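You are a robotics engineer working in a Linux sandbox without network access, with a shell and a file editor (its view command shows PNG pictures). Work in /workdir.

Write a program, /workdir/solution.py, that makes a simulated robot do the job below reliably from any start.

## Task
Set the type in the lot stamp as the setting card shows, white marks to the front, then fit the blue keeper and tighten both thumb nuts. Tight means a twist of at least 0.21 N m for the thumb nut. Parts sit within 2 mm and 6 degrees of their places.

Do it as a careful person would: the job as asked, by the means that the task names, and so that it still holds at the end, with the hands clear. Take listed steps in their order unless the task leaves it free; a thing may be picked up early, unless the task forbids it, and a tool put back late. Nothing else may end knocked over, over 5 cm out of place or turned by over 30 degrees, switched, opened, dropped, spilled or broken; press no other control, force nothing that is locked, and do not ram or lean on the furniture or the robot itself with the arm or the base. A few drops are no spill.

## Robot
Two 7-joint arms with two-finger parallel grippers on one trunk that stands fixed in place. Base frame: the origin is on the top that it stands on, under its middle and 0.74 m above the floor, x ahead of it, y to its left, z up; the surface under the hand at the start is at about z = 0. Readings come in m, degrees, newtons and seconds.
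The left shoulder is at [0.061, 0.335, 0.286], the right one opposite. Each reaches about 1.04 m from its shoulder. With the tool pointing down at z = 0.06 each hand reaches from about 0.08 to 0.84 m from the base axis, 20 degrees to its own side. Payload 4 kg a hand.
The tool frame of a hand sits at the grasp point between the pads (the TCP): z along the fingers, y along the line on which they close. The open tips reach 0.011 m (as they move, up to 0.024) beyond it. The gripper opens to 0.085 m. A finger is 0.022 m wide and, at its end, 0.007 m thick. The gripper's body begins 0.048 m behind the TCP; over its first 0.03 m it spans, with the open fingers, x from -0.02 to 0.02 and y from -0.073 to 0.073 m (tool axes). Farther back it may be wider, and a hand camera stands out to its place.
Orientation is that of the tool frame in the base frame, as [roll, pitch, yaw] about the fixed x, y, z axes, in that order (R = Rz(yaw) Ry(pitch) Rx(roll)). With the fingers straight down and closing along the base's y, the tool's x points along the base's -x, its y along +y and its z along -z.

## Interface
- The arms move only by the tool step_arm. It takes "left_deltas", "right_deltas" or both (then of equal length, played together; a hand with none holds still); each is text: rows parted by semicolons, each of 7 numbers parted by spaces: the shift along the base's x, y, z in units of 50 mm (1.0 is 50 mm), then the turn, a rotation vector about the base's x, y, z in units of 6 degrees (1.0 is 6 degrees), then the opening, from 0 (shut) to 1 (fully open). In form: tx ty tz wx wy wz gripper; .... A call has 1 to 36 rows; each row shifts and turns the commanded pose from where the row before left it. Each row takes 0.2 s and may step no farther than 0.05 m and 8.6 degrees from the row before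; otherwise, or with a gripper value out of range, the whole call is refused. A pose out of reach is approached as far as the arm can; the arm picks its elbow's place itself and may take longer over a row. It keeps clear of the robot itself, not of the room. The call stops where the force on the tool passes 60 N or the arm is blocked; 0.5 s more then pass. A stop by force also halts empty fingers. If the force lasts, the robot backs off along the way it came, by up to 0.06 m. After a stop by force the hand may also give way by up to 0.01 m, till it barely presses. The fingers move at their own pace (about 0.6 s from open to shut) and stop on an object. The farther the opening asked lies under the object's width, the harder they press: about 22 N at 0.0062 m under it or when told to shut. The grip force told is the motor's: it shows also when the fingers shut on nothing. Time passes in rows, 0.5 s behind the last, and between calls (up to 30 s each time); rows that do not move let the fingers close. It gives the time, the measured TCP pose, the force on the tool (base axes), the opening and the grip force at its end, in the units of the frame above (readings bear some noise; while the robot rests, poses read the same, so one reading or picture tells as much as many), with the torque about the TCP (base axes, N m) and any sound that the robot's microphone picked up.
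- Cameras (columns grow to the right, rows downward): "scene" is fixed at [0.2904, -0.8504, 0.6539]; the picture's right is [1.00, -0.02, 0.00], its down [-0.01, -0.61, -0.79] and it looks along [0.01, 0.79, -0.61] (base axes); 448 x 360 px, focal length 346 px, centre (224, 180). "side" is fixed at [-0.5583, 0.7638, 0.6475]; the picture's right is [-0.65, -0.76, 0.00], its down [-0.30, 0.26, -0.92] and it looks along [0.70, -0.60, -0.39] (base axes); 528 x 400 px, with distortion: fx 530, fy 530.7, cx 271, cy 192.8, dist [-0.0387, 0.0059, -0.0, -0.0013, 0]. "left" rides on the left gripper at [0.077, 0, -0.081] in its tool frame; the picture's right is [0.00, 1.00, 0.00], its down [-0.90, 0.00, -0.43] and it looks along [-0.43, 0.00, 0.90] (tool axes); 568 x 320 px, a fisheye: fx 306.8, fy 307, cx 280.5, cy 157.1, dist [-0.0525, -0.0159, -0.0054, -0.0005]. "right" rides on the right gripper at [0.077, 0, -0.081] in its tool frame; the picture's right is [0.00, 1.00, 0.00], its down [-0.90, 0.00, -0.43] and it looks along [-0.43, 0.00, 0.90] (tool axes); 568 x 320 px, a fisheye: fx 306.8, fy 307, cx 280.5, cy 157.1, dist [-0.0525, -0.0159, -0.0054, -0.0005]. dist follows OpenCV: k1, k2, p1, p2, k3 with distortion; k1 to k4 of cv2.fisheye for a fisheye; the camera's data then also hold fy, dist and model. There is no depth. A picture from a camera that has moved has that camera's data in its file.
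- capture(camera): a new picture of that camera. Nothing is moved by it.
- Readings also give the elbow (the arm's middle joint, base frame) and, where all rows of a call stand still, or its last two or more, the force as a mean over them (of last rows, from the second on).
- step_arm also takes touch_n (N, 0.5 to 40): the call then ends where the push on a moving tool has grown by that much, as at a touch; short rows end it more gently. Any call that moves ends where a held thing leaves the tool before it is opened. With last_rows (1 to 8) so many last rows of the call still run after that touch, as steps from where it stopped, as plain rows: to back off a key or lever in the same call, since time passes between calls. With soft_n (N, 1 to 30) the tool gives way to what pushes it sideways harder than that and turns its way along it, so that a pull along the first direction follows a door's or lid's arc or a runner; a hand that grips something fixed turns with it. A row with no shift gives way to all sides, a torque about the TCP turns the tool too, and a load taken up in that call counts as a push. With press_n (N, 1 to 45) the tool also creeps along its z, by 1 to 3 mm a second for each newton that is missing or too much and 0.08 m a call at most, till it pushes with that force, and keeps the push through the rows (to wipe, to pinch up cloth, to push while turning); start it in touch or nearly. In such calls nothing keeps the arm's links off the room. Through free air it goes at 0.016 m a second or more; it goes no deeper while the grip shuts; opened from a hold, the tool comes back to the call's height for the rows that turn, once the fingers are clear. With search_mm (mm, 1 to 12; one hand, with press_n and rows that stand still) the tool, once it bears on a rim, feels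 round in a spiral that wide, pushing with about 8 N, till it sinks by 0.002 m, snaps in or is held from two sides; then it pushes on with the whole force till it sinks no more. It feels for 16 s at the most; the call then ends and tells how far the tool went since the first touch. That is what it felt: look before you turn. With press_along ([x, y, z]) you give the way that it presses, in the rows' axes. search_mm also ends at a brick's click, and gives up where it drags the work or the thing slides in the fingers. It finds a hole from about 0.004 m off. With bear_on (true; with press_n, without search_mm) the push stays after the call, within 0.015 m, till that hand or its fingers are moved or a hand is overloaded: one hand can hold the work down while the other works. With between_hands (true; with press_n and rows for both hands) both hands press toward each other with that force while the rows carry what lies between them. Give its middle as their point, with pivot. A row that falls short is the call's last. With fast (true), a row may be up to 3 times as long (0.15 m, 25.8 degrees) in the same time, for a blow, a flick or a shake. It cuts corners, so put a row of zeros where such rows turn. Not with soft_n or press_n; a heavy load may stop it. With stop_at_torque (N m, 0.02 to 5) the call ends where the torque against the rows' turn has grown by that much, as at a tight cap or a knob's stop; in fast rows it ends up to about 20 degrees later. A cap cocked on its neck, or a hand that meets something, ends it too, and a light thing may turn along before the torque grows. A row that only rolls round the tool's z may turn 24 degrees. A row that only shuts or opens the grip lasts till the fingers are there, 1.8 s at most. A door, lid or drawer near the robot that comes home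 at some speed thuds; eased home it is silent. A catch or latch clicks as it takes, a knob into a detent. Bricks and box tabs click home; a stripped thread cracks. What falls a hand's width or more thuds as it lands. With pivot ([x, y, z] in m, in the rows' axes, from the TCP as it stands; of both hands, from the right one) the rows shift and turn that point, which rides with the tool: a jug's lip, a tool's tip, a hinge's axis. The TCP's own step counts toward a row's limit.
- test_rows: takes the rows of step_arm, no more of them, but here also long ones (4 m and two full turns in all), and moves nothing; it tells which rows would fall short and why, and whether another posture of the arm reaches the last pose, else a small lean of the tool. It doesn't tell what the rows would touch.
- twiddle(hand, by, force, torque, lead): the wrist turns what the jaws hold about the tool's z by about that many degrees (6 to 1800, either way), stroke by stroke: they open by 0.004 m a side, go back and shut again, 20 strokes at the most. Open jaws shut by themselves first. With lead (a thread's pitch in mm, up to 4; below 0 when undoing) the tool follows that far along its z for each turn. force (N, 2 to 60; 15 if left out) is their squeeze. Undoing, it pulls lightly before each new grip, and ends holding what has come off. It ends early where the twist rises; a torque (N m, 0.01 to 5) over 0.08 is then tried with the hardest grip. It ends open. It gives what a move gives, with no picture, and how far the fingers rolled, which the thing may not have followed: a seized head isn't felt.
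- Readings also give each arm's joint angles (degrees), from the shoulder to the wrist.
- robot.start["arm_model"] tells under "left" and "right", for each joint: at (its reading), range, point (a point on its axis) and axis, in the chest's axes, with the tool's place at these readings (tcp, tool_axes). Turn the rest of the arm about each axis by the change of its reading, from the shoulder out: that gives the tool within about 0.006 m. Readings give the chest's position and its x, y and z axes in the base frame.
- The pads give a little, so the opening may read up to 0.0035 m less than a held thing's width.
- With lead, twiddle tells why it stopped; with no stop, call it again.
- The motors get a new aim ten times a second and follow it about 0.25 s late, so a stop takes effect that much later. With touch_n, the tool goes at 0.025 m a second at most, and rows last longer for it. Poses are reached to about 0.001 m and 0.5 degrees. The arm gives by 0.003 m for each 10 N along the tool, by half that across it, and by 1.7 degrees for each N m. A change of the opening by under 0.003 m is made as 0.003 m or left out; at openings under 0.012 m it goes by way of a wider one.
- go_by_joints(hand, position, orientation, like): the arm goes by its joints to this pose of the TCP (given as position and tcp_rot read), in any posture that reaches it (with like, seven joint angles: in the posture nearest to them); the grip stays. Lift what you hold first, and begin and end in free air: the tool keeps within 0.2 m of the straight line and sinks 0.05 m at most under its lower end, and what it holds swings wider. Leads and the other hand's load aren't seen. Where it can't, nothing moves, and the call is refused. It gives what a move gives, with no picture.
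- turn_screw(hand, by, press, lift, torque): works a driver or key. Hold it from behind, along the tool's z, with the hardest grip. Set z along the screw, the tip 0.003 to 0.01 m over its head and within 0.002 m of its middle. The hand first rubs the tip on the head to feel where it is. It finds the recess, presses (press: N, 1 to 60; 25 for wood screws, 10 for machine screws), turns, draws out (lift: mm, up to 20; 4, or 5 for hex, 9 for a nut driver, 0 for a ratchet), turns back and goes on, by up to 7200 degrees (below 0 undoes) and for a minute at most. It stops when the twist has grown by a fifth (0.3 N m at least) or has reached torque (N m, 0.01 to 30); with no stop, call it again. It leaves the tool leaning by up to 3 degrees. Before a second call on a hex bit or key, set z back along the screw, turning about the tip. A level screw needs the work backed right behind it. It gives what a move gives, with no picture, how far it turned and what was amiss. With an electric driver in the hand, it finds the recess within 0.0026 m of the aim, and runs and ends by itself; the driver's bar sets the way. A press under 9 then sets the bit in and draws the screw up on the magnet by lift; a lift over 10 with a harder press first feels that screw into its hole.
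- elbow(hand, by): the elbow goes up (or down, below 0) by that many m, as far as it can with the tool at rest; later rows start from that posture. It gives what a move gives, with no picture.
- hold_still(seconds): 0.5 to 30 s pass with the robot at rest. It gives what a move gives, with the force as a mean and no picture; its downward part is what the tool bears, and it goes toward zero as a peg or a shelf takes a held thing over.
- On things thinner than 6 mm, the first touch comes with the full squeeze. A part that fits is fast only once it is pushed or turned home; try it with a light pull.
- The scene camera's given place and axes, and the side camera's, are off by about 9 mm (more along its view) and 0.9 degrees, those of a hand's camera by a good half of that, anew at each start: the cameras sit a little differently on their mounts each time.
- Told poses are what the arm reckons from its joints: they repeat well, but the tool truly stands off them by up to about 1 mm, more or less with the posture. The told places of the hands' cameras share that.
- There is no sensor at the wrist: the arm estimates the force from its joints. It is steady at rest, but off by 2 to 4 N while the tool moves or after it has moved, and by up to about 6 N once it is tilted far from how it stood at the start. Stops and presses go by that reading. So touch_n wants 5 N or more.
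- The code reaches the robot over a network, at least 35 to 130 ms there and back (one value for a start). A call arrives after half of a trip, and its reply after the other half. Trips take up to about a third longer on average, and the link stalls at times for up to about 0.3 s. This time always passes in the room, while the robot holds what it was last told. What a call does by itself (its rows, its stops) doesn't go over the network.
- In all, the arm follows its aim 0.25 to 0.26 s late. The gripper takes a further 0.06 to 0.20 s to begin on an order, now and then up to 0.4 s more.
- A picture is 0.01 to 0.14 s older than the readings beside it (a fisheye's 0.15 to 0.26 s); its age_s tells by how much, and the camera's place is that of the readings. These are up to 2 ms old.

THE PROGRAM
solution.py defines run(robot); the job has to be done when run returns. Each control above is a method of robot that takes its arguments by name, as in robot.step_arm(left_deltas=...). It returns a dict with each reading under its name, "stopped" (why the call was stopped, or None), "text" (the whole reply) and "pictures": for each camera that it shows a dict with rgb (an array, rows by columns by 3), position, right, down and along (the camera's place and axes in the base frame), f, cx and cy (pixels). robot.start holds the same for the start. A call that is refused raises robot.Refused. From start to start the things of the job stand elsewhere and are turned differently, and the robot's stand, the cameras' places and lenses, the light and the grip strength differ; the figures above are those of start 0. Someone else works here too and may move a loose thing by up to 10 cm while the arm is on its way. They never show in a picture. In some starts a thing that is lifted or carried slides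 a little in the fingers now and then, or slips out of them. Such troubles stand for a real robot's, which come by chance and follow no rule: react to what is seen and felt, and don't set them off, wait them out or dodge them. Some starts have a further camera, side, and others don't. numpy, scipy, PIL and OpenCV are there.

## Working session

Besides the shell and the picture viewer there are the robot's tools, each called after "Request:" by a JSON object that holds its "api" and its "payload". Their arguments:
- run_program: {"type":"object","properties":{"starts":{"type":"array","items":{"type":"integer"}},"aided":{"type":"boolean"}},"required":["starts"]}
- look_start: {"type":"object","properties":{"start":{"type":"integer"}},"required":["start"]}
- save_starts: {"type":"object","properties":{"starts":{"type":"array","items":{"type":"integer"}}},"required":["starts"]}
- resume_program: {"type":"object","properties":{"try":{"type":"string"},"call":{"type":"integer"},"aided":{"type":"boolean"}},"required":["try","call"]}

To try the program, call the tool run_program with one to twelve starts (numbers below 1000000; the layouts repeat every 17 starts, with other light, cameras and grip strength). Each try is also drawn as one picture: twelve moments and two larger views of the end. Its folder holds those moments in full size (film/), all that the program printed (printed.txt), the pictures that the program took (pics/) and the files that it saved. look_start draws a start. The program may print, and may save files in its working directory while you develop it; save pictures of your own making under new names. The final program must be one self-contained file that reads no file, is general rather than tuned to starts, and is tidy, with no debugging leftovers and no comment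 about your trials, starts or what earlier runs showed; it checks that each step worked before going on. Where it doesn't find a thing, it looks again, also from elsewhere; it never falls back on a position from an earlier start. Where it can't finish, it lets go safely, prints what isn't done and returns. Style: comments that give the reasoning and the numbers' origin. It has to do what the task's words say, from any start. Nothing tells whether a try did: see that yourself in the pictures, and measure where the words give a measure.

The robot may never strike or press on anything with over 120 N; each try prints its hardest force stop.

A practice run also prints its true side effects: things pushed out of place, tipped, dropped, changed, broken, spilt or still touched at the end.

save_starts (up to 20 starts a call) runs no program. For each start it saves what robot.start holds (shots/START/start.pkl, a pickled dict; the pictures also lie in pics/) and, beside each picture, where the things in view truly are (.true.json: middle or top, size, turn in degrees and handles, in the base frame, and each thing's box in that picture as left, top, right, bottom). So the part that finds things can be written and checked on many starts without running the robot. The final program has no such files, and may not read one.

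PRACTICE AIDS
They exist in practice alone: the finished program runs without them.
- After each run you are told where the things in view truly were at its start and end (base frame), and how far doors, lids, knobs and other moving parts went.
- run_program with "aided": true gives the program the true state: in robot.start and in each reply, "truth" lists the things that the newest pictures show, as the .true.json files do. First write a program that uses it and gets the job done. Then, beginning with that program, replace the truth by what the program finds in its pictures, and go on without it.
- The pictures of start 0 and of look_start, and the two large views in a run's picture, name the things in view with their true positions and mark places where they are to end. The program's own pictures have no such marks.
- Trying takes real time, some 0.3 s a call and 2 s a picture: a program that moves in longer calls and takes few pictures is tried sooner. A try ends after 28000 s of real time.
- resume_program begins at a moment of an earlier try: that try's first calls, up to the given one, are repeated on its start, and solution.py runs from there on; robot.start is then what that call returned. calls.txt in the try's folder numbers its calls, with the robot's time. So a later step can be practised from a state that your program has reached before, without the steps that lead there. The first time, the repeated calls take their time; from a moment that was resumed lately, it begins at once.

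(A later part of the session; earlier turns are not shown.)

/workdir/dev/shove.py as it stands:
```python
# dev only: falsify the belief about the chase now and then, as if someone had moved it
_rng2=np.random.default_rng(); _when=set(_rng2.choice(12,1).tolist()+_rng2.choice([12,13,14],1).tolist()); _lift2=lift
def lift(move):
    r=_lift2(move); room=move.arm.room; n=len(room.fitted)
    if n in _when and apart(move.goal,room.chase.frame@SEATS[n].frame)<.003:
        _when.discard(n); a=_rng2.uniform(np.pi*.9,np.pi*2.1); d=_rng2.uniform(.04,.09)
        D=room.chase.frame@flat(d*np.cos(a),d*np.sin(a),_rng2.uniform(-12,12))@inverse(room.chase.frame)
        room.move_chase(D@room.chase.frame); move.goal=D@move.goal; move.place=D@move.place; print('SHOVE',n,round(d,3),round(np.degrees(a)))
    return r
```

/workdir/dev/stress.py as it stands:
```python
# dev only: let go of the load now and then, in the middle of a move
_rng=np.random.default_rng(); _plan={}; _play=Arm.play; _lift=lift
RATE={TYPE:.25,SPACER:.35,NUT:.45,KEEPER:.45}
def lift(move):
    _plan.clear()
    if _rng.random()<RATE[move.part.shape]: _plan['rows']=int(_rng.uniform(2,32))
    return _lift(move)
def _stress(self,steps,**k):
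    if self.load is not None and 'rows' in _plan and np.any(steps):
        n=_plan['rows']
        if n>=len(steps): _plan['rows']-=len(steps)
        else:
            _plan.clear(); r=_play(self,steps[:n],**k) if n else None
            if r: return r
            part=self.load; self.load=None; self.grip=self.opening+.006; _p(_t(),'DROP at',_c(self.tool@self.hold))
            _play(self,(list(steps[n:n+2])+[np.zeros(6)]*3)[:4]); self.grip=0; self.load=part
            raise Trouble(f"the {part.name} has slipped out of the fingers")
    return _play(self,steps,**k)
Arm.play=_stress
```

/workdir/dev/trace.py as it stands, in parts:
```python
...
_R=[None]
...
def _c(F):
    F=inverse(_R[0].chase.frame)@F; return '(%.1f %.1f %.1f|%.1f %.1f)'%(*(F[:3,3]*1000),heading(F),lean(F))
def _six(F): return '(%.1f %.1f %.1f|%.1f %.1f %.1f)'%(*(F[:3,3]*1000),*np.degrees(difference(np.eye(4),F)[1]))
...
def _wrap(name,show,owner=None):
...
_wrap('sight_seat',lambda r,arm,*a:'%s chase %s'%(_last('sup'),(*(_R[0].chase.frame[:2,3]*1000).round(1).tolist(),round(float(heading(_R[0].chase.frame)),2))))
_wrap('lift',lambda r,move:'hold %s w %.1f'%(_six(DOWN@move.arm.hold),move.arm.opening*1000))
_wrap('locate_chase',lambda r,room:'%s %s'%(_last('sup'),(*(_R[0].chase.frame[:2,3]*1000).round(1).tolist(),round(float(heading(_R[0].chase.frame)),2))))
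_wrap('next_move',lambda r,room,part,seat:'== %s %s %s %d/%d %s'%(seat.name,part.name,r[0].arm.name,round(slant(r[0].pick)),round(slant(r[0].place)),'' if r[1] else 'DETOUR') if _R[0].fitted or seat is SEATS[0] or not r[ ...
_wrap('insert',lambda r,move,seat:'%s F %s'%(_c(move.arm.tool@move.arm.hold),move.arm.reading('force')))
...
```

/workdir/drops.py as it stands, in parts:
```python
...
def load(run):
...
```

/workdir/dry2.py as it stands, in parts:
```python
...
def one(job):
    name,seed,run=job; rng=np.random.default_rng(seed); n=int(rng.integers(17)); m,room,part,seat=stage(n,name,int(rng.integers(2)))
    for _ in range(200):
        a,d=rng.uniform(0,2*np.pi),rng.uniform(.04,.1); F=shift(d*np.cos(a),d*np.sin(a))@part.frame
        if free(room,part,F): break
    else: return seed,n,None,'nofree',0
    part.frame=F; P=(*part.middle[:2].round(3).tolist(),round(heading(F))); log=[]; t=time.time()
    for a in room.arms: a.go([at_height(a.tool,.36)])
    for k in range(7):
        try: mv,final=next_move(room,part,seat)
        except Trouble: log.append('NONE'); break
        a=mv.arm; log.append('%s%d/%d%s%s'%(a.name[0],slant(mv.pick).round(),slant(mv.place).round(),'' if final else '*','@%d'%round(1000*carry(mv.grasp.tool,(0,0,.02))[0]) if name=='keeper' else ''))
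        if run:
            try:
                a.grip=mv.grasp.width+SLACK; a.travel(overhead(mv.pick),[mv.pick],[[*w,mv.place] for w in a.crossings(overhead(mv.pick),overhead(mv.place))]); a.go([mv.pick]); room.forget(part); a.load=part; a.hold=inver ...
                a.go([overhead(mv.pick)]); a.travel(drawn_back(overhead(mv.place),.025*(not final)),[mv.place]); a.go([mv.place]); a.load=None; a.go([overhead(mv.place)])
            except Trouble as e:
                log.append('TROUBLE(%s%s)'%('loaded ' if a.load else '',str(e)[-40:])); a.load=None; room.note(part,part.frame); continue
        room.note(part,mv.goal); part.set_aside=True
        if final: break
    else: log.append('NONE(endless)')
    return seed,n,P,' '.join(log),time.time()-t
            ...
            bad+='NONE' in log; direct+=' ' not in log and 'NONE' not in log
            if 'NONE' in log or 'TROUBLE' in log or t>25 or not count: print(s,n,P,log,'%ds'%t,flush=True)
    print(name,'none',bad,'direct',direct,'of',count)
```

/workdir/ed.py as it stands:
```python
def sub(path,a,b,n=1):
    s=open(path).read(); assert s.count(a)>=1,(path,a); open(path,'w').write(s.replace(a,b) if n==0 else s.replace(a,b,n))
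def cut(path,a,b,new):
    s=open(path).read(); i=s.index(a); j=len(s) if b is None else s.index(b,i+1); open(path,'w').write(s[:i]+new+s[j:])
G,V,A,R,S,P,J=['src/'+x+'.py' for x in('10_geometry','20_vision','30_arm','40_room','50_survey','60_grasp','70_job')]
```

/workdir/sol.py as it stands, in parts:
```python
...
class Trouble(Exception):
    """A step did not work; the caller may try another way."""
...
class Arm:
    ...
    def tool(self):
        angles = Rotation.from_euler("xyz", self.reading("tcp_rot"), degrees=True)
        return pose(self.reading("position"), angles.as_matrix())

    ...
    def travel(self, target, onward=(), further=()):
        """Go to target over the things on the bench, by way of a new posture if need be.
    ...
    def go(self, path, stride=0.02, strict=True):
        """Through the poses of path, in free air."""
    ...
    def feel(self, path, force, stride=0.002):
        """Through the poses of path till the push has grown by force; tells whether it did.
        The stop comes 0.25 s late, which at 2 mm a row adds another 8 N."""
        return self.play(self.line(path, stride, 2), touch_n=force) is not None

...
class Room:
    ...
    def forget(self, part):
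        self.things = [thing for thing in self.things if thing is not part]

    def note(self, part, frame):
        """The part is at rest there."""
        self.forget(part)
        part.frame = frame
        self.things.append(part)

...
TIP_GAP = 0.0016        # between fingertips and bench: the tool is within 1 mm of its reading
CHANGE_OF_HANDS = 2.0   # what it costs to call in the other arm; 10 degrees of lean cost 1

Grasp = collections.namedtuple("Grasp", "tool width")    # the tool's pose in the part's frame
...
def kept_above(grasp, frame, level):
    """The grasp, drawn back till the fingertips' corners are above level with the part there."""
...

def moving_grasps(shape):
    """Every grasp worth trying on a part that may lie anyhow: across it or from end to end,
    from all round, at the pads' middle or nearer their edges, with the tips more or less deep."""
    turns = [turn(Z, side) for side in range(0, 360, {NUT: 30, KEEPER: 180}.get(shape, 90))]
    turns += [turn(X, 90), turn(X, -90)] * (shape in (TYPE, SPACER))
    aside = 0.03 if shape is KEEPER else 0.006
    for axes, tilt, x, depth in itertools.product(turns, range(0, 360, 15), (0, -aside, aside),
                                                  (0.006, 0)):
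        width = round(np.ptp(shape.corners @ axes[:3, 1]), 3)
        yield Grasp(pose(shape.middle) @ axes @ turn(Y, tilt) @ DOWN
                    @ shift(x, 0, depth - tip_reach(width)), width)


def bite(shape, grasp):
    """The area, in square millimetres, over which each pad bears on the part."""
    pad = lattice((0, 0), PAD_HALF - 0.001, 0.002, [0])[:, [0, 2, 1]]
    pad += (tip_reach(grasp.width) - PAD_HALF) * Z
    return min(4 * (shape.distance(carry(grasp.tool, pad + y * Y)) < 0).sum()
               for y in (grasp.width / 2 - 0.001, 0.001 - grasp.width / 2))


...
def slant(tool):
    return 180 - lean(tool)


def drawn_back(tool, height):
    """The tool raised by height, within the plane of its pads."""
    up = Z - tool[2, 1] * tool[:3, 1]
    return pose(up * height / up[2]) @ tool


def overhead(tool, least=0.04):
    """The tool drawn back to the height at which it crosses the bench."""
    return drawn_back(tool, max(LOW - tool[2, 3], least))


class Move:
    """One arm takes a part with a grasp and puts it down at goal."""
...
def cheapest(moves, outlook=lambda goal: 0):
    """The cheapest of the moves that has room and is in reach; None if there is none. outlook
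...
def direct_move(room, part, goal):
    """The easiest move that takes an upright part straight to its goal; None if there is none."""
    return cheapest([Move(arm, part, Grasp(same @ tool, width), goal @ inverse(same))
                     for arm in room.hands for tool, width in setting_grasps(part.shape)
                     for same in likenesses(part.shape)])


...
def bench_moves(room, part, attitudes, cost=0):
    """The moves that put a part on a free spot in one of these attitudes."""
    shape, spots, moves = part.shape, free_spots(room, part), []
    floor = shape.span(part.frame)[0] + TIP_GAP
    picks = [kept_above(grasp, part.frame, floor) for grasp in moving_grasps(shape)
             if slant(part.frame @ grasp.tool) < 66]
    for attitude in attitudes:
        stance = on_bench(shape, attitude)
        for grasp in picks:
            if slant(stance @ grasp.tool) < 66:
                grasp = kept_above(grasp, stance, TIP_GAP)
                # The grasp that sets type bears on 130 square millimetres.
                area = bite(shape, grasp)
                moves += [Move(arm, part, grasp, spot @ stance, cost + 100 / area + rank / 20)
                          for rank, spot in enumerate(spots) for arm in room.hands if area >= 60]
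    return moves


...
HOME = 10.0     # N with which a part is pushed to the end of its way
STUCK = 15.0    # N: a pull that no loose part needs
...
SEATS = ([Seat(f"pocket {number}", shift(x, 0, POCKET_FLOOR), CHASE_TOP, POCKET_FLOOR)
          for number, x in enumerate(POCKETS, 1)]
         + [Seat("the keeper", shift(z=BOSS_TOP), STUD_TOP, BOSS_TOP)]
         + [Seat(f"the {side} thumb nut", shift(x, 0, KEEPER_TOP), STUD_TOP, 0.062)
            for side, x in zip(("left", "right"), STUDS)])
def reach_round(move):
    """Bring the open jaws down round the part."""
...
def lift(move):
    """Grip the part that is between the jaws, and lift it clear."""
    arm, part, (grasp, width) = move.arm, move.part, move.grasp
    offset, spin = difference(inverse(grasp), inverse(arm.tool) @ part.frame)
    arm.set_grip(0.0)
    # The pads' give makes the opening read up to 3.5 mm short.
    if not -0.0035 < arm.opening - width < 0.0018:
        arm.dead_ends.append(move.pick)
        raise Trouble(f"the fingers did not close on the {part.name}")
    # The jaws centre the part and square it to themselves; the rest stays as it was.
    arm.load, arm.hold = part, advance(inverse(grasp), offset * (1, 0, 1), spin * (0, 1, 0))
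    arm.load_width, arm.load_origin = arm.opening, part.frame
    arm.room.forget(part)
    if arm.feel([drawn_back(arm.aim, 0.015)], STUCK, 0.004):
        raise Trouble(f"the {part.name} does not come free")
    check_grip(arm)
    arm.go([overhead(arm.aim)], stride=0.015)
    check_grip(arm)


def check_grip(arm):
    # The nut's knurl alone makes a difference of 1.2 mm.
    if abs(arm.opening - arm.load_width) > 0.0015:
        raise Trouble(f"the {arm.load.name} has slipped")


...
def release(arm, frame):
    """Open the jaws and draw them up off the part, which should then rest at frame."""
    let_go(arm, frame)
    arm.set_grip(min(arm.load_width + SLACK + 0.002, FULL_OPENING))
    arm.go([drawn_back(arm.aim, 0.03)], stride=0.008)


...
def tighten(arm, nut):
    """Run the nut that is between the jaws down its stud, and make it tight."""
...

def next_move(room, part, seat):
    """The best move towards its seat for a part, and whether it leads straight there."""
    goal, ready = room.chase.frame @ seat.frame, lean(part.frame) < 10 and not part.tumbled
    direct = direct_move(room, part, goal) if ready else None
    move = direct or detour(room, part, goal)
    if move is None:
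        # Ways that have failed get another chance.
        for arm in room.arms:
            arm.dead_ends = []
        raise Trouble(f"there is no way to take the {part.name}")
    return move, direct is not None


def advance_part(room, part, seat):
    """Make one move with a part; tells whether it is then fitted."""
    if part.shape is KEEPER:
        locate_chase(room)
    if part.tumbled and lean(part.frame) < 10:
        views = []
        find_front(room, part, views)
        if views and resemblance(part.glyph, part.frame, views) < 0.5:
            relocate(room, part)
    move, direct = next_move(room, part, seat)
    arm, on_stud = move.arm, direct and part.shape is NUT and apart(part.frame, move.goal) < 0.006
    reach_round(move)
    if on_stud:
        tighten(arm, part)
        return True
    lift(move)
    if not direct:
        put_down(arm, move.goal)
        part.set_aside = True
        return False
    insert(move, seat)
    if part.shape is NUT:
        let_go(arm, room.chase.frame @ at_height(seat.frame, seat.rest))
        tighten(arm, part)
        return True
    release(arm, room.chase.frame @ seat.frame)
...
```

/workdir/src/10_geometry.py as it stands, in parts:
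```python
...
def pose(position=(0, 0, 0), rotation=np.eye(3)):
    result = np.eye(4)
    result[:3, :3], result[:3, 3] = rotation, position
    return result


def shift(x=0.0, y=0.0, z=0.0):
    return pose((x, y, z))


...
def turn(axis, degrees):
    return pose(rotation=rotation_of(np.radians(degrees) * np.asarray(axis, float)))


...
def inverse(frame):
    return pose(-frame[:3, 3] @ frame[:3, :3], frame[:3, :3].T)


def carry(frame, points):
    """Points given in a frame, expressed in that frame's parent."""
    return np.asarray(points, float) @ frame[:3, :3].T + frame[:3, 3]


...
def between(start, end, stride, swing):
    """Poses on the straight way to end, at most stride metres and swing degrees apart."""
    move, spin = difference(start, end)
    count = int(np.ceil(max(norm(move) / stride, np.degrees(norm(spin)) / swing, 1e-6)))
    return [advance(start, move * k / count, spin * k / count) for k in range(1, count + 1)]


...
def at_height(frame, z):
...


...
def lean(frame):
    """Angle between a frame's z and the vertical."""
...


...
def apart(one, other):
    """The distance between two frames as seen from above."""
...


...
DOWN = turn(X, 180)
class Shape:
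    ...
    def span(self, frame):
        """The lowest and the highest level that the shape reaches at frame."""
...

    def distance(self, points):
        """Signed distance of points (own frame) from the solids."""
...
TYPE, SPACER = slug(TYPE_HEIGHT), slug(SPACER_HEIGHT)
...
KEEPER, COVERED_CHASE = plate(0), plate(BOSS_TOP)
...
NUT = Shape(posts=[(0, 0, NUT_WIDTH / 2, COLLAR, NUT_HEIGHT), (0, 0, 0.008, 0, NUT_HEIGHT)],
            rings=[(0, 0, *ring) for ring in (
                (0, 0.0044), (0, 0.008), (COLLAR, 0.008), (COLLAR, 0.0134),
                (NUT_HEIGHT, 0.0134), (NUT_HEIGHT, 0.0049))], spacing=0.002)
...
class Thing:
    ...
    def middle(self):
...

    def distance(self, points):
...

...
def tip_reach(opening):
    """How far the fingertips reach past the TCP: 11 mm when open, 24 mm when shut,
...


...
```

```bash
cd /workdir; rm -rf src_bak7; cp -r src src_bak7; cat > e.py <<'E'
from ed import *
cut(P,'def moving_grasps(','def bite(','''def moving_grasps(part, reach=0.03):
    """Every grasp worth trying on a part that may lie anyhow: across it or from end to end,
    from all round, at the pads' middle or nearer their edges, with the tips more or less deep.
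    The keeper is taken up to reach from its middle."""
    shape = part.shape
    turns = [turn(Z, side) for side in range(0, 360, {NUT: 30, KEEPER: 180}.get(shape, 90))]
    turns += [turn(X, 90), turn(X, -90)] * (shape in (TYPE, SPACER))
    asides = np.arange(-reach, reach + 0.01, 0.03) if shape is KEEPER else (-0.006, 0, 0.006)
    for axes, tilt, x, depth in itertools.product(turns, range(0, 360, 15),
                                                  sorted(asides, key=abs), (0.006, 0)):
        width = round(np.ptp(shape.corners @ axes[:3, 1]), 3)
        grasp = Grasp(pose(shape.middle) @ axes @ turn(Y, tilt) @ DOWN
                      @ shift(x, 0, depth - tip_reach(width)), width)
        if slant(part.frame @ grasp.tool) < MOST_SLANT:
            yield kept_above(grasp, part.frame, shape.span(part.frame)[0] + TIP_GAP)


''')
sub(P,'''CHANGE_OF_HANDS = 2.0 ''','''MOST_SLANT = 66         # degrees; any flatter, and the wrist would touch the bench
LEAST_BITE = 60         # square millimetres on each pad; the grasp that sets type has 130
CHANGE_OF_HANDS = 2.0 ''')
sub(P,'''    floor = shape.span(part.frame)[0] + TIP_GAP
    picks = [kept_above(grasp, part.frame, floor) for grasp in moving_grasps(shape)
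             if slant(part.frame @ grasp.tool) < 66]
''','''    picks = list(moving_grasps(part))
''')
sub(P,'''            if slant(stance @ grasp.tool) < 66:
                grasp = kept_above(grasp, stance, TIP_GAP)
                # The grasp that sets type bears on 130 square millimetres.
                area = bite(shape, grasp)
                moves += [Move(arm, part, grasp, spot @ stance, cost + 100 / area + rank / 20)
                          for rank, spot in enumerate(spots) for arm in room.hands if area >= 60]
''','''            if slant(stance @ grasp.tool) < MOST_SLANT:
                grasp = kept_above(grasp, stance, TIP_GAP)
                area = bite(shape, grasp)
                moves += [Move(arm, part, grasp, spot @ stance, cost + 100 / area + rank / 20)
                          for rank, spot in enumerate(spots) for arm in room.hands
                          if area >= LEAST_BITE]
''')
s=open(P).read()+'''

def drag(room, part, goal):
    """The easiest move that slides a part over the bench, out of a corner where it cannot be
    lifted. As the bench bears its weight, the keeper may be taken by an end for that."""
    def gaps(frame):
        outline = carry(frame, part.shape.points)
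        return np.array([thing.distance(outline).min() for thing in others])

    def outlook(frame):
        last = part.frame
        room.note(part, frame)
        ready = lean(frame) < 10 and can_rise(room, part) and direct_move(room, part, goal)
        room.note(part, last)
        return 0 if ready else 8 + 100 * max(0.06 - gaps(frame).min(), 0)

    others = [thing for thing in room.obstacles if thing is not part]
    # The fingers stand out 14 mm from the part, so it is not to close in on anything past that.
    least = np.minimum(gaps(part.frame), 0.016) - 0.001
    ends = [pose(carry(turn(Z, bearing), length * X)) @ part.frame
            for length in (0.04, 0.07, 0.1) for bearing in range(0, 360, 30)]
    ends = [end for end in ends
            if all((gaps(step) > least).all() for step in between(part.frame, end, 0.01, 1))]
    return cheapest([Move(arm, part, grasp, end, 10 * norm(grasp.tool[:2, 3]))
                     for grasp in moving_grasps(part, 0.12) if bite(part.shape, grasp) >= LEAST_BITE
                     for end in ends for arm in room.hands], outlook)


def can_rise(room, part):
    """Whether a part can go straight up: the trunk's plate juts out over the bench."""
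    outline = carry(at_height(part.frame, 0.09), part.shape.points)
    return room.trunk.distance(outline).min() > 0.008
'''
open(P,'w').write(s)
sub(J,'''def lift(move):
    """Grip the part that is between the jaws, and lift it clear."""
''','''def grip(move):
    """Close the jaws on the part that is between them."""
''')
sub(J,'''    arm.room.forget(part)
    if arm.feel([drawn_back(arm.aim, 0.015)], STUCK, 0.004):
        raise Trouble(f"the {part.name} does not come free")
''','''    arm.room.forget(part)


def lift(arm):
    """Lift the gripped part clear."""
    if arm.feel([drawn_back(arm.aim, 0.015)], STUCK, 0.004):
        raise Trouble(f"the {arm.load.name} does not come free")
''')
cut(J,'def next_move(','def advance_part(','''def next_move(room, part, seat):
    """The best move towards its seat for a part, and the planner that found it."""
    rises, ready = can_rise(room, part), lean(part.frame) < 10 and not part.tumbled
    for planner, applies in (direct_move, rises and ready), (detour, rises), (drag, True):
        move = applies and planner(room, part, room.chase.frame @ seat.frame)
        if move:
            return move, planner
    # Ways that have failed get another chance.
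    for arm in room.arms:
        arm.dead_ends = []
    raise Trouble(f"there is no way to take the {part.name}")


''')
sub(J,'''    move, direct = next_move(room, part, seat)
    arm, on_stud = move.arm, direct and part.shape is NUT and apart(part.frame, move.goal) < 0.006
    reach_round(move)
    if on_stud:
        tighten(arm, part)
        return True
    lift(move)
    if not direct:
''','''    move, planner = next_move(room, part, seat)
    arm = move.arm
    on_stud = planner is direct_move and part.shape is NUT and apart(part.frame, move.goal) < 0.006
    reach_round(move)
    if on_stud:
        tighten(arm, part)
        return True
    grip(move)
    if planner is drag:
        start = arm.tool
        arm.feel([move.place @ inverse(move.pick) @ arm.aim], HOME, 0.004)
        check_grip(arm)
        release(arm, pose((arm.tool - start)[:3, 3] * (1, 1, 0)) @ part.frame)
        return False
    lift(arm)
    if planner is detour:
''')
sub('dev/trace.py',"_wrap('lift',lambda r,move:'hold %s w %.1f'%(_six(DOWN@move.arm.hold),move.arm.opening*1000))","_wrap('lift',lambda r,arm:'hold %s w %.1f'%(_six(DOWN@arm.hold),arm.opening*1000))")
sub('dev/trace.py',"'' if r[1] else 'DETOUR') if _R[0].fitted or seat is SEATS[0] or not r[1] or","'' if r[1] is direct_move else 'DETOUR' if r[1] is detour else 'DETOUR drag %s -> %s @%s'%(_c(part.frame),_c(r[0].goal),_six(r[0].grasp.tool))) if _R[0].fitted or seat is SEATS[0] or r[1] is not direct_move or")
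sub('dev/stress.py','def lift(move):','def lift(arm):'); sub('dev/stress.py','move.part.shape','arm.load.shape'); sub('dev/stress.py','_lift(move)','_lift(arm)')
sub('dev/shove.py','_lift2=lift','_lift2=grip'); sub('dev/shove.py','def lift(move)','def grip(move)')
sub('dry2.py','try: mv,final=next_move(room,part,seat)','try: mv,pl=next_move(room,part,seat); final=pl is direct_move')
sub('dry2.py',"'' if final else '*'","'' if final else '*' if pl is detour else 'DRAG'")
sub('dry2.py',"                a.go([overhead(mv.pick)]); a.travel(","                if pl is drag: a.go([mv.place])\n                else: a.go([overhead(mv.pick)]); a.travel(")
sub('dry2.py',"[mv.place]); a.go([mv.place]); a.load=None; a.go([overhead(mv.place)])","[mv.place]); a.go([mv.place])\n                a.load=None; a.go([overhead(mv.place)])")
sub('dry2.py',"if 'NONE' in log or 'TROUBLE'","if 'NONE' in log or 'DRAG' in log or 'TROUBLE'")
E
python3 e.py; ./build.sh; python3 lint.py; export OMP_NUM_THREADS=1 OPENBLAS_NUM_THREADS=1; time python3 dry2.py keeper 400 0
```

```text
unused local match cover
2497 lines
3 13 (0.171, -0.06, -46) r0/0DRAG@0 r0/0@0 0s
4 12 (0.102, -0.048, -71) l0/0DRAG@90 r0/0@0 3s
10 13 (0.188, -0.061, -46) r0/0DRAG@0 r0/0@0 0s
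11 2 (0.09, 0.009, 84) r0/0DRAG@120 r0/0@0 1s
14 2 (0.113, 0.072, 84) r0/0DRAG@60 r0/0@0 0s
22 13 (0.178, -0.105, -46) r0/0DRAG@-30 r0/0@0 1s
33 14 (0.1, 0.023, -81) r0/0DRAG@-120 r0/0@0 1s
38 4 (0.127, -0.004, 100) r0/0DRAG@120 r0/0@0 2s
39 16 (0.081, 0.057, 102) r0/0DRAG@120 r0/0@0 0s
47 1 (0.144, -0.001, 72) r15/15*@29 r0/0DRAG@60 r20/20@1 1s
48 2 (0.108, -0.031, 84) r0/0DRAG@120 r0/0@0 2s
59 13 (0.186, -0.114, -46) r0/0DRAG@-30 r0/0@0 1s
65 2 (0.104, 0.002, 84) r0/0DRAG@120 r0/0@0 1s
66 16 (0.112, 0.027, 102) r0/0DRAG@120 r20/20@-1 2s
70 10 (0.258, 0.327, 9) l0/0DRAG@60 l10/10@0 1s
71 16 (0.093, 0.03, 102) r0/0DRAG@90 r0/0@0 1s
74 3 (0.104, -0.008, -67) l0/0DRAG@120 l20/20@1 2s
93 16 (0.055, 0.101, 102) r0/0DRAG@30 r10/10@0 0s
97 2 (0.101, 0.038, 84) r0/0DRAG@90 r10/10@0 0s
107 1 (0.135, -0.002, 72) r0/0DRAG@90 r0/0@0 1s
121 4 (0.1, -0.002, 100) r0/0DRAG@120 r0/0@0 1s
125 7 (0.142, 0.005, 101) r0/0DRAG@-90 r0/0@0 1s
128 12 (0.128, -0.085, -71) l0/0DRAG@30 r0/0@0 3s
148 1 (0.112, 0.012, 72) r0/0DRAG@90 r20/20@1 1s
151 12 (0.112, -0.046, -71) l0/0DRAG@90 r0/0@0 3s
160 1 (0.09, 0.034, 72) r0/0DRAG@90 r20/20@1 0s
161 16 (0.119, 0.015, 102) r0/0DRAG@120 r10/10@0 2s
165 9 (0.131, 0.004, -70) r0/0DRAG@90 r0/0@0 1s
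175 12 (0.121, -0.117, -71) l0/0DRAG@0 l0/0@0 2s
182 13 (0.163, -0.068, -46) r0/0DRAG@0 r0/0@0 0s
202 3 (0.101, 0.033, -67) r0/0DRAG@-120 r0/0@0 1s
207 1 (0.124, 0.145, 72) r0/0DRAG@0 r0/0@0 0s
210 4 (0.101, -0.146, 100) l0/0DRAG@0 l0/0@0 1s
216 16 (0.12, 0.008, 102) r0/0DRAG@120 r0/0@0 2s
233 1 (0.101, 0.045, 72) r0/0DRAG@90 r10/10@0 0s
244 16 (0.071, 0.089, 102) r0/0DRAG@90 r0/0@0 0s
245 16 (0.082, 0.078, 102) r0/0DRAG@60 r10/10@0 0s
252 14 (0.099, 0.049, -81) r0/0DRAG@-90 r0/0@0 1s
255 2 (0.08, 0.021, 84) r0/0DRAG@120 r0/0@0 1s
259 3 (0.108, -0.016, -67) l0/0DRAG@90 l20/20@1 2s
260 16 (0.099, -0.008, 102) r15/15DRAG@115 r0/0@0 1s
277 1 (0.145, 0.133, 72) r0/0DRAG@0 r0/0@0 0s
292 16 (0.107, -0.012, 102) r15/15DRAG@116 r0/0@0 2s
296 1 (0.099, 0.031, 72) r0/0DRAG@90 r20/20@1 0s
302 13 (0.137, -0.244, -46) l0/0DRAG@120 l0/0@0 2s
307 16 (0.091, -0.001, 102) r0/0DRAG@120 r0/0@0 1s
322 1 (0.137, 0.142, 72) r0/0DRAG@30 r20/20@1 0s
326 3 (0.093, -0.014, -67) l0/0DRAG@120 r0/0@0 2s
331 1 (0.11, 0.152, 72) r0/0DRAG@0 r0/0@0 0s
334 10 (0.233, 0.411, 9) l0/0DRAG@90 l10/10@0 2s
344 3 (0.101, 0.055, -67) r0/0DRAG@-90 r0/0@0 1s
352 4 (0.102, -0.122, 100) l0/0DRAG@0 l0/0@0 1s
363 1 (0.132, 0.161, 72) r0/0DRAG@0 r0/0@0 0s
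369 13 (0.173, -0.085, -46) r0/0DRAG@0 r0/0@0 0s
373 9 (0.121, 0.025, -70) r0/0DRAG@90 r0/0@0 1s
377 13 (0.177, -0.097, -46) r0/0DRAG@0 r0/0@0 0s
389 2 (0.102, -0.004, 84) r0/0DRAG@120 r0/0@0 1s
398 15 (0.143, 0.001, 97) r0/0DRAG@-90 r0/0@0 1s
399 16 (0.11, -0.003, 102) r0/0DRAG@120 r0/0@0 2s
keeper none 0 direct 322 of 400
real	1m6.922s
user	2m11.076s
sys	0m0.407s
```

```bash
cd /workdir && ls && wc -l src/*.py
```

```text
build.sh
cases.py
d1.txt
d2.txt
data.py
dev
drops.py
dry.py
dry2.py
dump.py
dump2.py
e.py
ed.py
fitchase.py
geo.py
gl
glyphs.pkl
he_left0.npy
kin.py
lay.py
lg.py
lg2.py
lg3.py
lib0.py
lint.py
m.png
m1.py
m2.png
m2.py
mkgl.py
mkset.py
mkset2.py
mock.py
pics
replay.py
runs
sets
sets2
shots
show.py
sm.sh
sol.py
sol_keep.py
solution.py
src
src_bak1
src_bak2
src_bak3
src_bak4
src_bak5
src_bak6
src_bak7
start0
t1.py
t10.py
t11.py
t12.py
t13.py
t14.py
t15.py
t16.py
t17.py
t18.py
t19.py
t2.py
t20.py
t21.py
t22.py
t23.py
t24.py
t25.py
t26.py
t27.py
t28.py
t29.py
t3.py
t30.py
t31.py
t32.py
t33.py
t34.py
t35.py
t36.py
t37.py
t38.py
t39.py
t4.py
t40.py
t41.py
t42.py
t43.py
t44.py
t45.py
t46.py
t47.py
t48.py
t49.py
t5.py
t50.py
t51.py
t52.py
t53.py
t54.py
t55.py
t56.py
t57.py
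t58.py
t59.py
t6.py
t60.py
t61.py
t62.py
t7.py
t8.py
t9.py
tr.py
    16 src/00_head.py
   343 src/10_geometry.py
   567 src/20_vision.py
   387 src/30_arm.py
    87 src/40_room.py
   349 src/50_survey.py
   257 src/60_grasp.py
   490 src/70_job.py
  2496 total
```

```bash
cd /workdir && cat src/60_grasp.py
```

```text
# --------------------------------------------------------------------------
# Ways to hold a part, and the choice between them
# --------------------------------------------------------------------------

PAD_HALF = 0.011        # half a finger's width
SLACK = 0.009           # how much wider than the part the jaws come down
TIP_GAP = 0.0016        # between fingertips and bench: the tool is within 1 mm of its reading
MOST_SLANT = 66         # degrees; any flatter, and the wrist would touch the bench
LEAST_BITE = 60         # square millimetres on each pad; the grasp that sets type has 130
CHANGE_OF_HANDS = 2.0   # what it costs to call in the other arm; 10 degrees of lean cost 1


Grasp = collections.namedtuple("Grasp", "tool width")    # the tool's pose in the part's frame


def grasp_at(x, z, tilt, width):
    """The grasp with the fingertips' middle at (x, 0, z) of the part's frame. A positive tilt,
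    about the closing line, raises the camera."""
    return Grasp(shift(x, 0, z) @ DOWN @ turn(Y, tilt) @ shift(z=-tip_reach(width)), width)


def kept_above(grasp, frame, level):
    """The grasp, drawn back till the fingertips' corners are above level with the part there."""
    tool = frame @ grasp.tool
    corners = [(x, y, tip_reach(grasp.width)) for x in (-PAD_HALF, PAD_HALF)
               for y in (-grasp.width / 2 - 0.012, grasp.width / 2 + 0.012)]
    short = max(level - carry(tool, corners)[:, 2].min(), 0)
    return Grasp(inverse(frame) @ drawn_back(tool, short), grasp.width)


def setting_grasps(shape):
    """Grasps with which a part can be put in its final place."""
    if shape is NUT:
        # By its upper half: with the nut home, the turning fingers pass 3 mm over the type.
        return [grasp_at(0, 0.008, 0, NUT_WIDTH)]
    if shape is KEEPER:
        return [kept_above(grasp_at(0, 0, tilt, KEEPER_WIDTH), np.eye(4), TIP_GAP)
                for tilt in (0, -10, -20)]
    # Across the row, the camera over the pockets still empty. The fingers end 2.4 mm above
    # the chase and 2 mm short of the neighbour's shank, whose face is 10 mm from the middle.
    grasps = []
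    for tilt in (0, -8, 8, -16, 16):
        x = PAD_HALF * (np.cos(np.radians(tilt)) + np.tan(np.radians(max(tilt, 0)))) - 0.008
        grasps.append(kept_above(grasp_at(x, 0, tilt, SHANK[1]), np.eye(4), 0.015))
    return grasps


def moving_grasps(part, reach=0.03):
    """Every grasp worth trying on a part that may lie anyhow: across it or from end to end,
    from all round, at the pads' middle or nearer their edges, with the tips more or less deep.
    The keeper is taken up to reach from its middle."""
    shape = part.shape
    turns = [turn(Z, side) for side in range(0, 360, {NUT: 30, KEEPER: 180}.get(shape, 90))]
    turns += [turn(X, 90), turn(X, -90)] * (shape in (TYPE, SPACER))
    asides = np.arange(-reach, reach + 0.01, 0.03) if shape is KEEPER else (-0.006, 0, 0.006)
    for axes, tilt, x, depth in itertools.product(turns, range(0, 360, 15),
                                                  sorted(asides, key=abs), (0.006, 0)):
        width = round(np.ptp(shape.corners @ axes[:3, 1]), 3)
        grasp = Grasp(pose(shape.middle) @ axes @ turn(Y, tilt) @ DOWN
                      @ shift(x, 0, depth - tip_reach(width)), width)
        if slant(part.frame @ grasp.tool) < MOST_SLANT:
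            yield kept_above(grasp, part.frame, shape.span(part.frame)[0] + TIP_GAP)


def bite(shape, grasp):
    """The area, in square millimetres, over which each pad bears on the part."""
    pad = lattice((0, 0), PAD_HALF - 0.001, 0.002, [0])[:, [0, 2, 1]]
    pad += (tip_reach(grasp.width) - PAD_HALF) * Z
    return min(4 * (shape.distance(carry(grasp.tool, pad + y * Y)) < 0).sum()
               for y in (grasp.width / 2 - 0.001, 0.001 - grasp.width / 2))


def likenesses(shape):
    """The turns that leave a part looking the same."""
    if shape is TYPE:
        return [np.eye(4)]
    return [turn(Z, angle) for angle in range(0, 360, 30 if shape is NUT else 180)]


def slant(tool):
    return 180 - lean(tool)


def drawn_back(tool, height):
    """The tool raised by height, within the plane of its pads."""
    up = Z - tool[2, 1] * tool[:3, 1]
    return pose(up * height / up[2]) @ tool


def overhead(tool, least=0.04):
    """The tool drawn back to the height at which it crosses the bench."""
    return drawn_back(tool, max(LOW - tool[2, 3], least))


class Move:
    """One arm takes a part with a grasp and puts it down at goal."""

    def __init__(self, arm, part, grasp, goal, cost=0.0):
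        self.arm, self.part, self.grasp, self.goal = arm, part, grasp, goal
        self.pick, self.place = part.frame @ grasp.tool, goal @ grasp.tool
        self.cost = (cost + (slant(self.pick) + slant(self.place)) / 20
                     + CHANGE_OF_HANDS * (arm is not arm.room.worker))

    def crowding(self, tool):
        """The cost of the open hand's way down to a pose: the fingers need a millimetre of
        room and like five; the rest of the hand, whose size is less sure, likes twenty."""
        way = [drawn_back(tool, height) for height in (0, 0.01, 0.025, 0.045, 0.07)]
        gap = self.arm.clearance(way, self.grasp.width + SLACK, [self.part], loaded=False)
        if gap < 0.001:
            return np.inf
        body = self.arm.room.clearance(carry(tool, HAND_BODY), [self.part])
        return 2 * max(0, 1 - gap / 0.005) + 2 * max(0, 1 - body / 0.02)

    def strain(self, tool):
        """The cost of the arm's coming down on a pose: the more the nearer that is to poses that
        it has failed at, and endless after two failures or out of reach."""
        doubt = sum(np.exp(-(norm(move) / 0.05) ** 2 - (norm(spin) / 0.7) ** 2)
                    for move, spin in (difference(end, tool) for end in self.arm.dead_ends))
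        joints = None if doubt > 1.5 else self.arm.posture([overhead(tool), tool])
        if joints is None:
            return np.inf
        # To bend backward the wrist must pass through straight, where few ways lead.
        return 4 * doubt + 5 * (joints[5] < 0)


def cheapest(moves, outlook=lambda goal: 0):
    """The cheapest of the moves that has room and is in reach; None if there is none. outlook
    tells the cost of what must follow. These tests are slow, so each is made only when a move's
    turn has come, and is then kept."""
    costs = {}
    queue = sorted((move.cost, index, 0) for index, move in enumerate(moves))
    while queue:
        cost, index, done = heapq.heappop(queue)
        move = moves[index]
        tool = move.place if done % 2 or move.arm.load else move.pick
        # Room is a matter of a millimetre, reach of a centimetre.
        if done < 2:
            test, frame, key = move.crowding, tool, (move.grasp.width, *tool.round(4).flat)
        elif done < 4:
            test, frame, key = move.strain, tool, (move.arm, *tool.round(2).flat)
        elif done == 4:
            test, frame, key = outlook, move.goal, tuple(move.goal.flat)
        else:
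            return move
        if key not in costs:
            costs[key] = test(frame)
        if costs[key] < np.inf:
            heapq.heappush(queue, (cost + costs[key], index, done + 1))
    return None


def direct_move(room, part, goal):
    """The easiest move that takes an upright part straight to its goal; None if there is none."""
    return cheapest([Move(arm, part, Grasp(same @ tool, width), goal @ inverse(same))
                     for arm in room.hands for tool, width in setting_grasps(part.shape)
                     for same in likenesses(part.shape)])


def free_spots(room, part):
    """Upright poses on the bench in front of the chase, with room for the hand all round:
    the best place, and the next best that lie well apart, each with four headings."""
    rated = []
    for x, y in itertools.product(np.arange(-0.2, 0.21, 0.04), np.arange(-0.26, -0.07, 0.02)):
        spot = levelled(room.chase.frame @ shift(x, y))
        points = carry(spot, part.shape.corners) * (1, 1, 0) + 0.004 * Z
        points = np.linspace(points, points.mean(0), 8)
        gap = min(thing.distance(points).min() for thing in room.obstacles if thing is not part)
        reach = [norm(spot[:3, 3] - arm.foot) for arm in room.arms]
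        # With the tool upright an arm works best from 0.3 to 0.6 m off its foot.
        awkward = sum(max(0.3 - r, r - 0.6, 0) for r in reach)
        if gap > 0.015:
            rated.append((20 * max(0.045 - gap, 0) + 3 * awkward + apart(spot, part.frame), spot))
    spots = []
    for _, spot in sorted(rated, key=lambda entry: entry[0]):
        if all(apart(spot, other) > 0.07 for other in spots):
            spots.append(spot)
    sides = (0, 180) if part.shape is KEEPER else (0, 90, 180, 270)
    return [spot @ turn(Z, side) for spot in spots[:3] for side in sides]


def on_bench(shape, attitude):
    """The frame of a shape that is turned like attitude and rests over the origin."""
    frame = pose(rotation=attitude[:3, :3]) @ shift(*-shape.middle)
    return shift(z=-shape.span(frame)[0]) @ frame


def bench_moves(room, part, attitudes, cost=0):
    """The moves that put a part on a free spot in one of these attitudes."""
    shape, spots, moves = part.shape, free_spots(room, part), []
    picks = list(moving_grasps(part))
    for attitude in attitudes:
        stance = on_bench(shape, attitude)
        for grasp in picks:
            if slant(stance @ grasp.tool) < MOST_SLANT:
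                grasp = kept_above(grasp, stance, TIP_GAP)
                area = bite(shape, grasp)
                moves += [Move(arm, part, grasp, spot @ stance, cost + 100 / area + rank / 20)
                          for rank, spot in enumerate(spots) for arm in room.hands
                          if area >= LEAST_BITE]
    return moves


def detour(room, part, goal):
    """The easiest move that puts a part on a free spot, for a better grasp from there. Camera
    and wrist keep the hand within 35 degrees one way and 65 the other, so it turns a part by a
    quarter at most: one that is head down or hemmed in is first laid on its side."""
    standing = [np.eye(4)]
    lying = [turn(axis, way) for axis in (X, Y) for way in (90, -90) if part.shape is not KEEPER]

    def outlook(frame):
        last, cost = part.frame, 0
        for way in (0, 180)[:1 + (part.tumbled and lean(frame) < 10)]:
            room.note(part, frame @ turn(Z, way))
            if lean(part.frame) < 10:
                cost += 8 / (1 + part.tumbled) * (direct_move(room, part, goal) is None)
            else:
                cost += 20 * (cheapest(bench_moves(room, part, standing)) is None)
        room.note(part, last)
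        return cost

    # Laying it down costs the move that stands it up again, which is 6 or more, and a risk.
    return cheapest(bench_moves(room, part, standing)
                    + bench_moves(room, part, lying, 20 if part.set_aside else 10), outlook)


def drag(room, part, goal):
    """The easiest move that slides a part over the bench, out of a corner where it cannot be
    lifted. As the bench bears its weight, the keeper may be taken by an end for that."""
    def gaps(frame):
        outline = carry(frame, part.shape.points)
        return np.array([thing.distance(outline).min() for thing in others])

    def outlook(frame):
        last = part.frame
        room.note(part, frame)
        ready = lean(frame) < 10 and can_rise(room, part) and direct_move(room, part, goal)
        room.note(part, last)
        return 0 if ready else 8 + 100 * max(0.06 - gaps(frame).min(), 0)

    others = [thing for thing in room.obstacles if thing is not part]
    # The fingers stand out 14 mm from the part, so it is not to close in on anything past that.
    least = np.minimum(gaps(part.frame), 0.016) - 0.001
    ends = [pose(carry(turn(Z, bearing), length * X)) @ part.frame
            for length in (0.04, 0.07, 0.1) for bearing in range(0, 360, 30)]
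    ends = [end for end in ends
            if all((gaps(step) > least).all() for step in between(part.frame, end, 0.01, 1))]
    return cheapest([Move(arm, part, grasp, end, 10 * norm(grasp.tool[:2, 3]))
                     for grasp in moving_grasps(part, 0.12) if bite(part.shape, grasp) >= LEAST_BITE
                     for end in ends for arm in room.hands], outlook)


def can_rise(room, part):
    """Whether a part can go straight up: the trunk's plate juts out over the bench."""
    outline = carry(at_height(part.frame, 0.09), part.shape.points)
    return room.trunk.distance(outline).min() > 0.008
```

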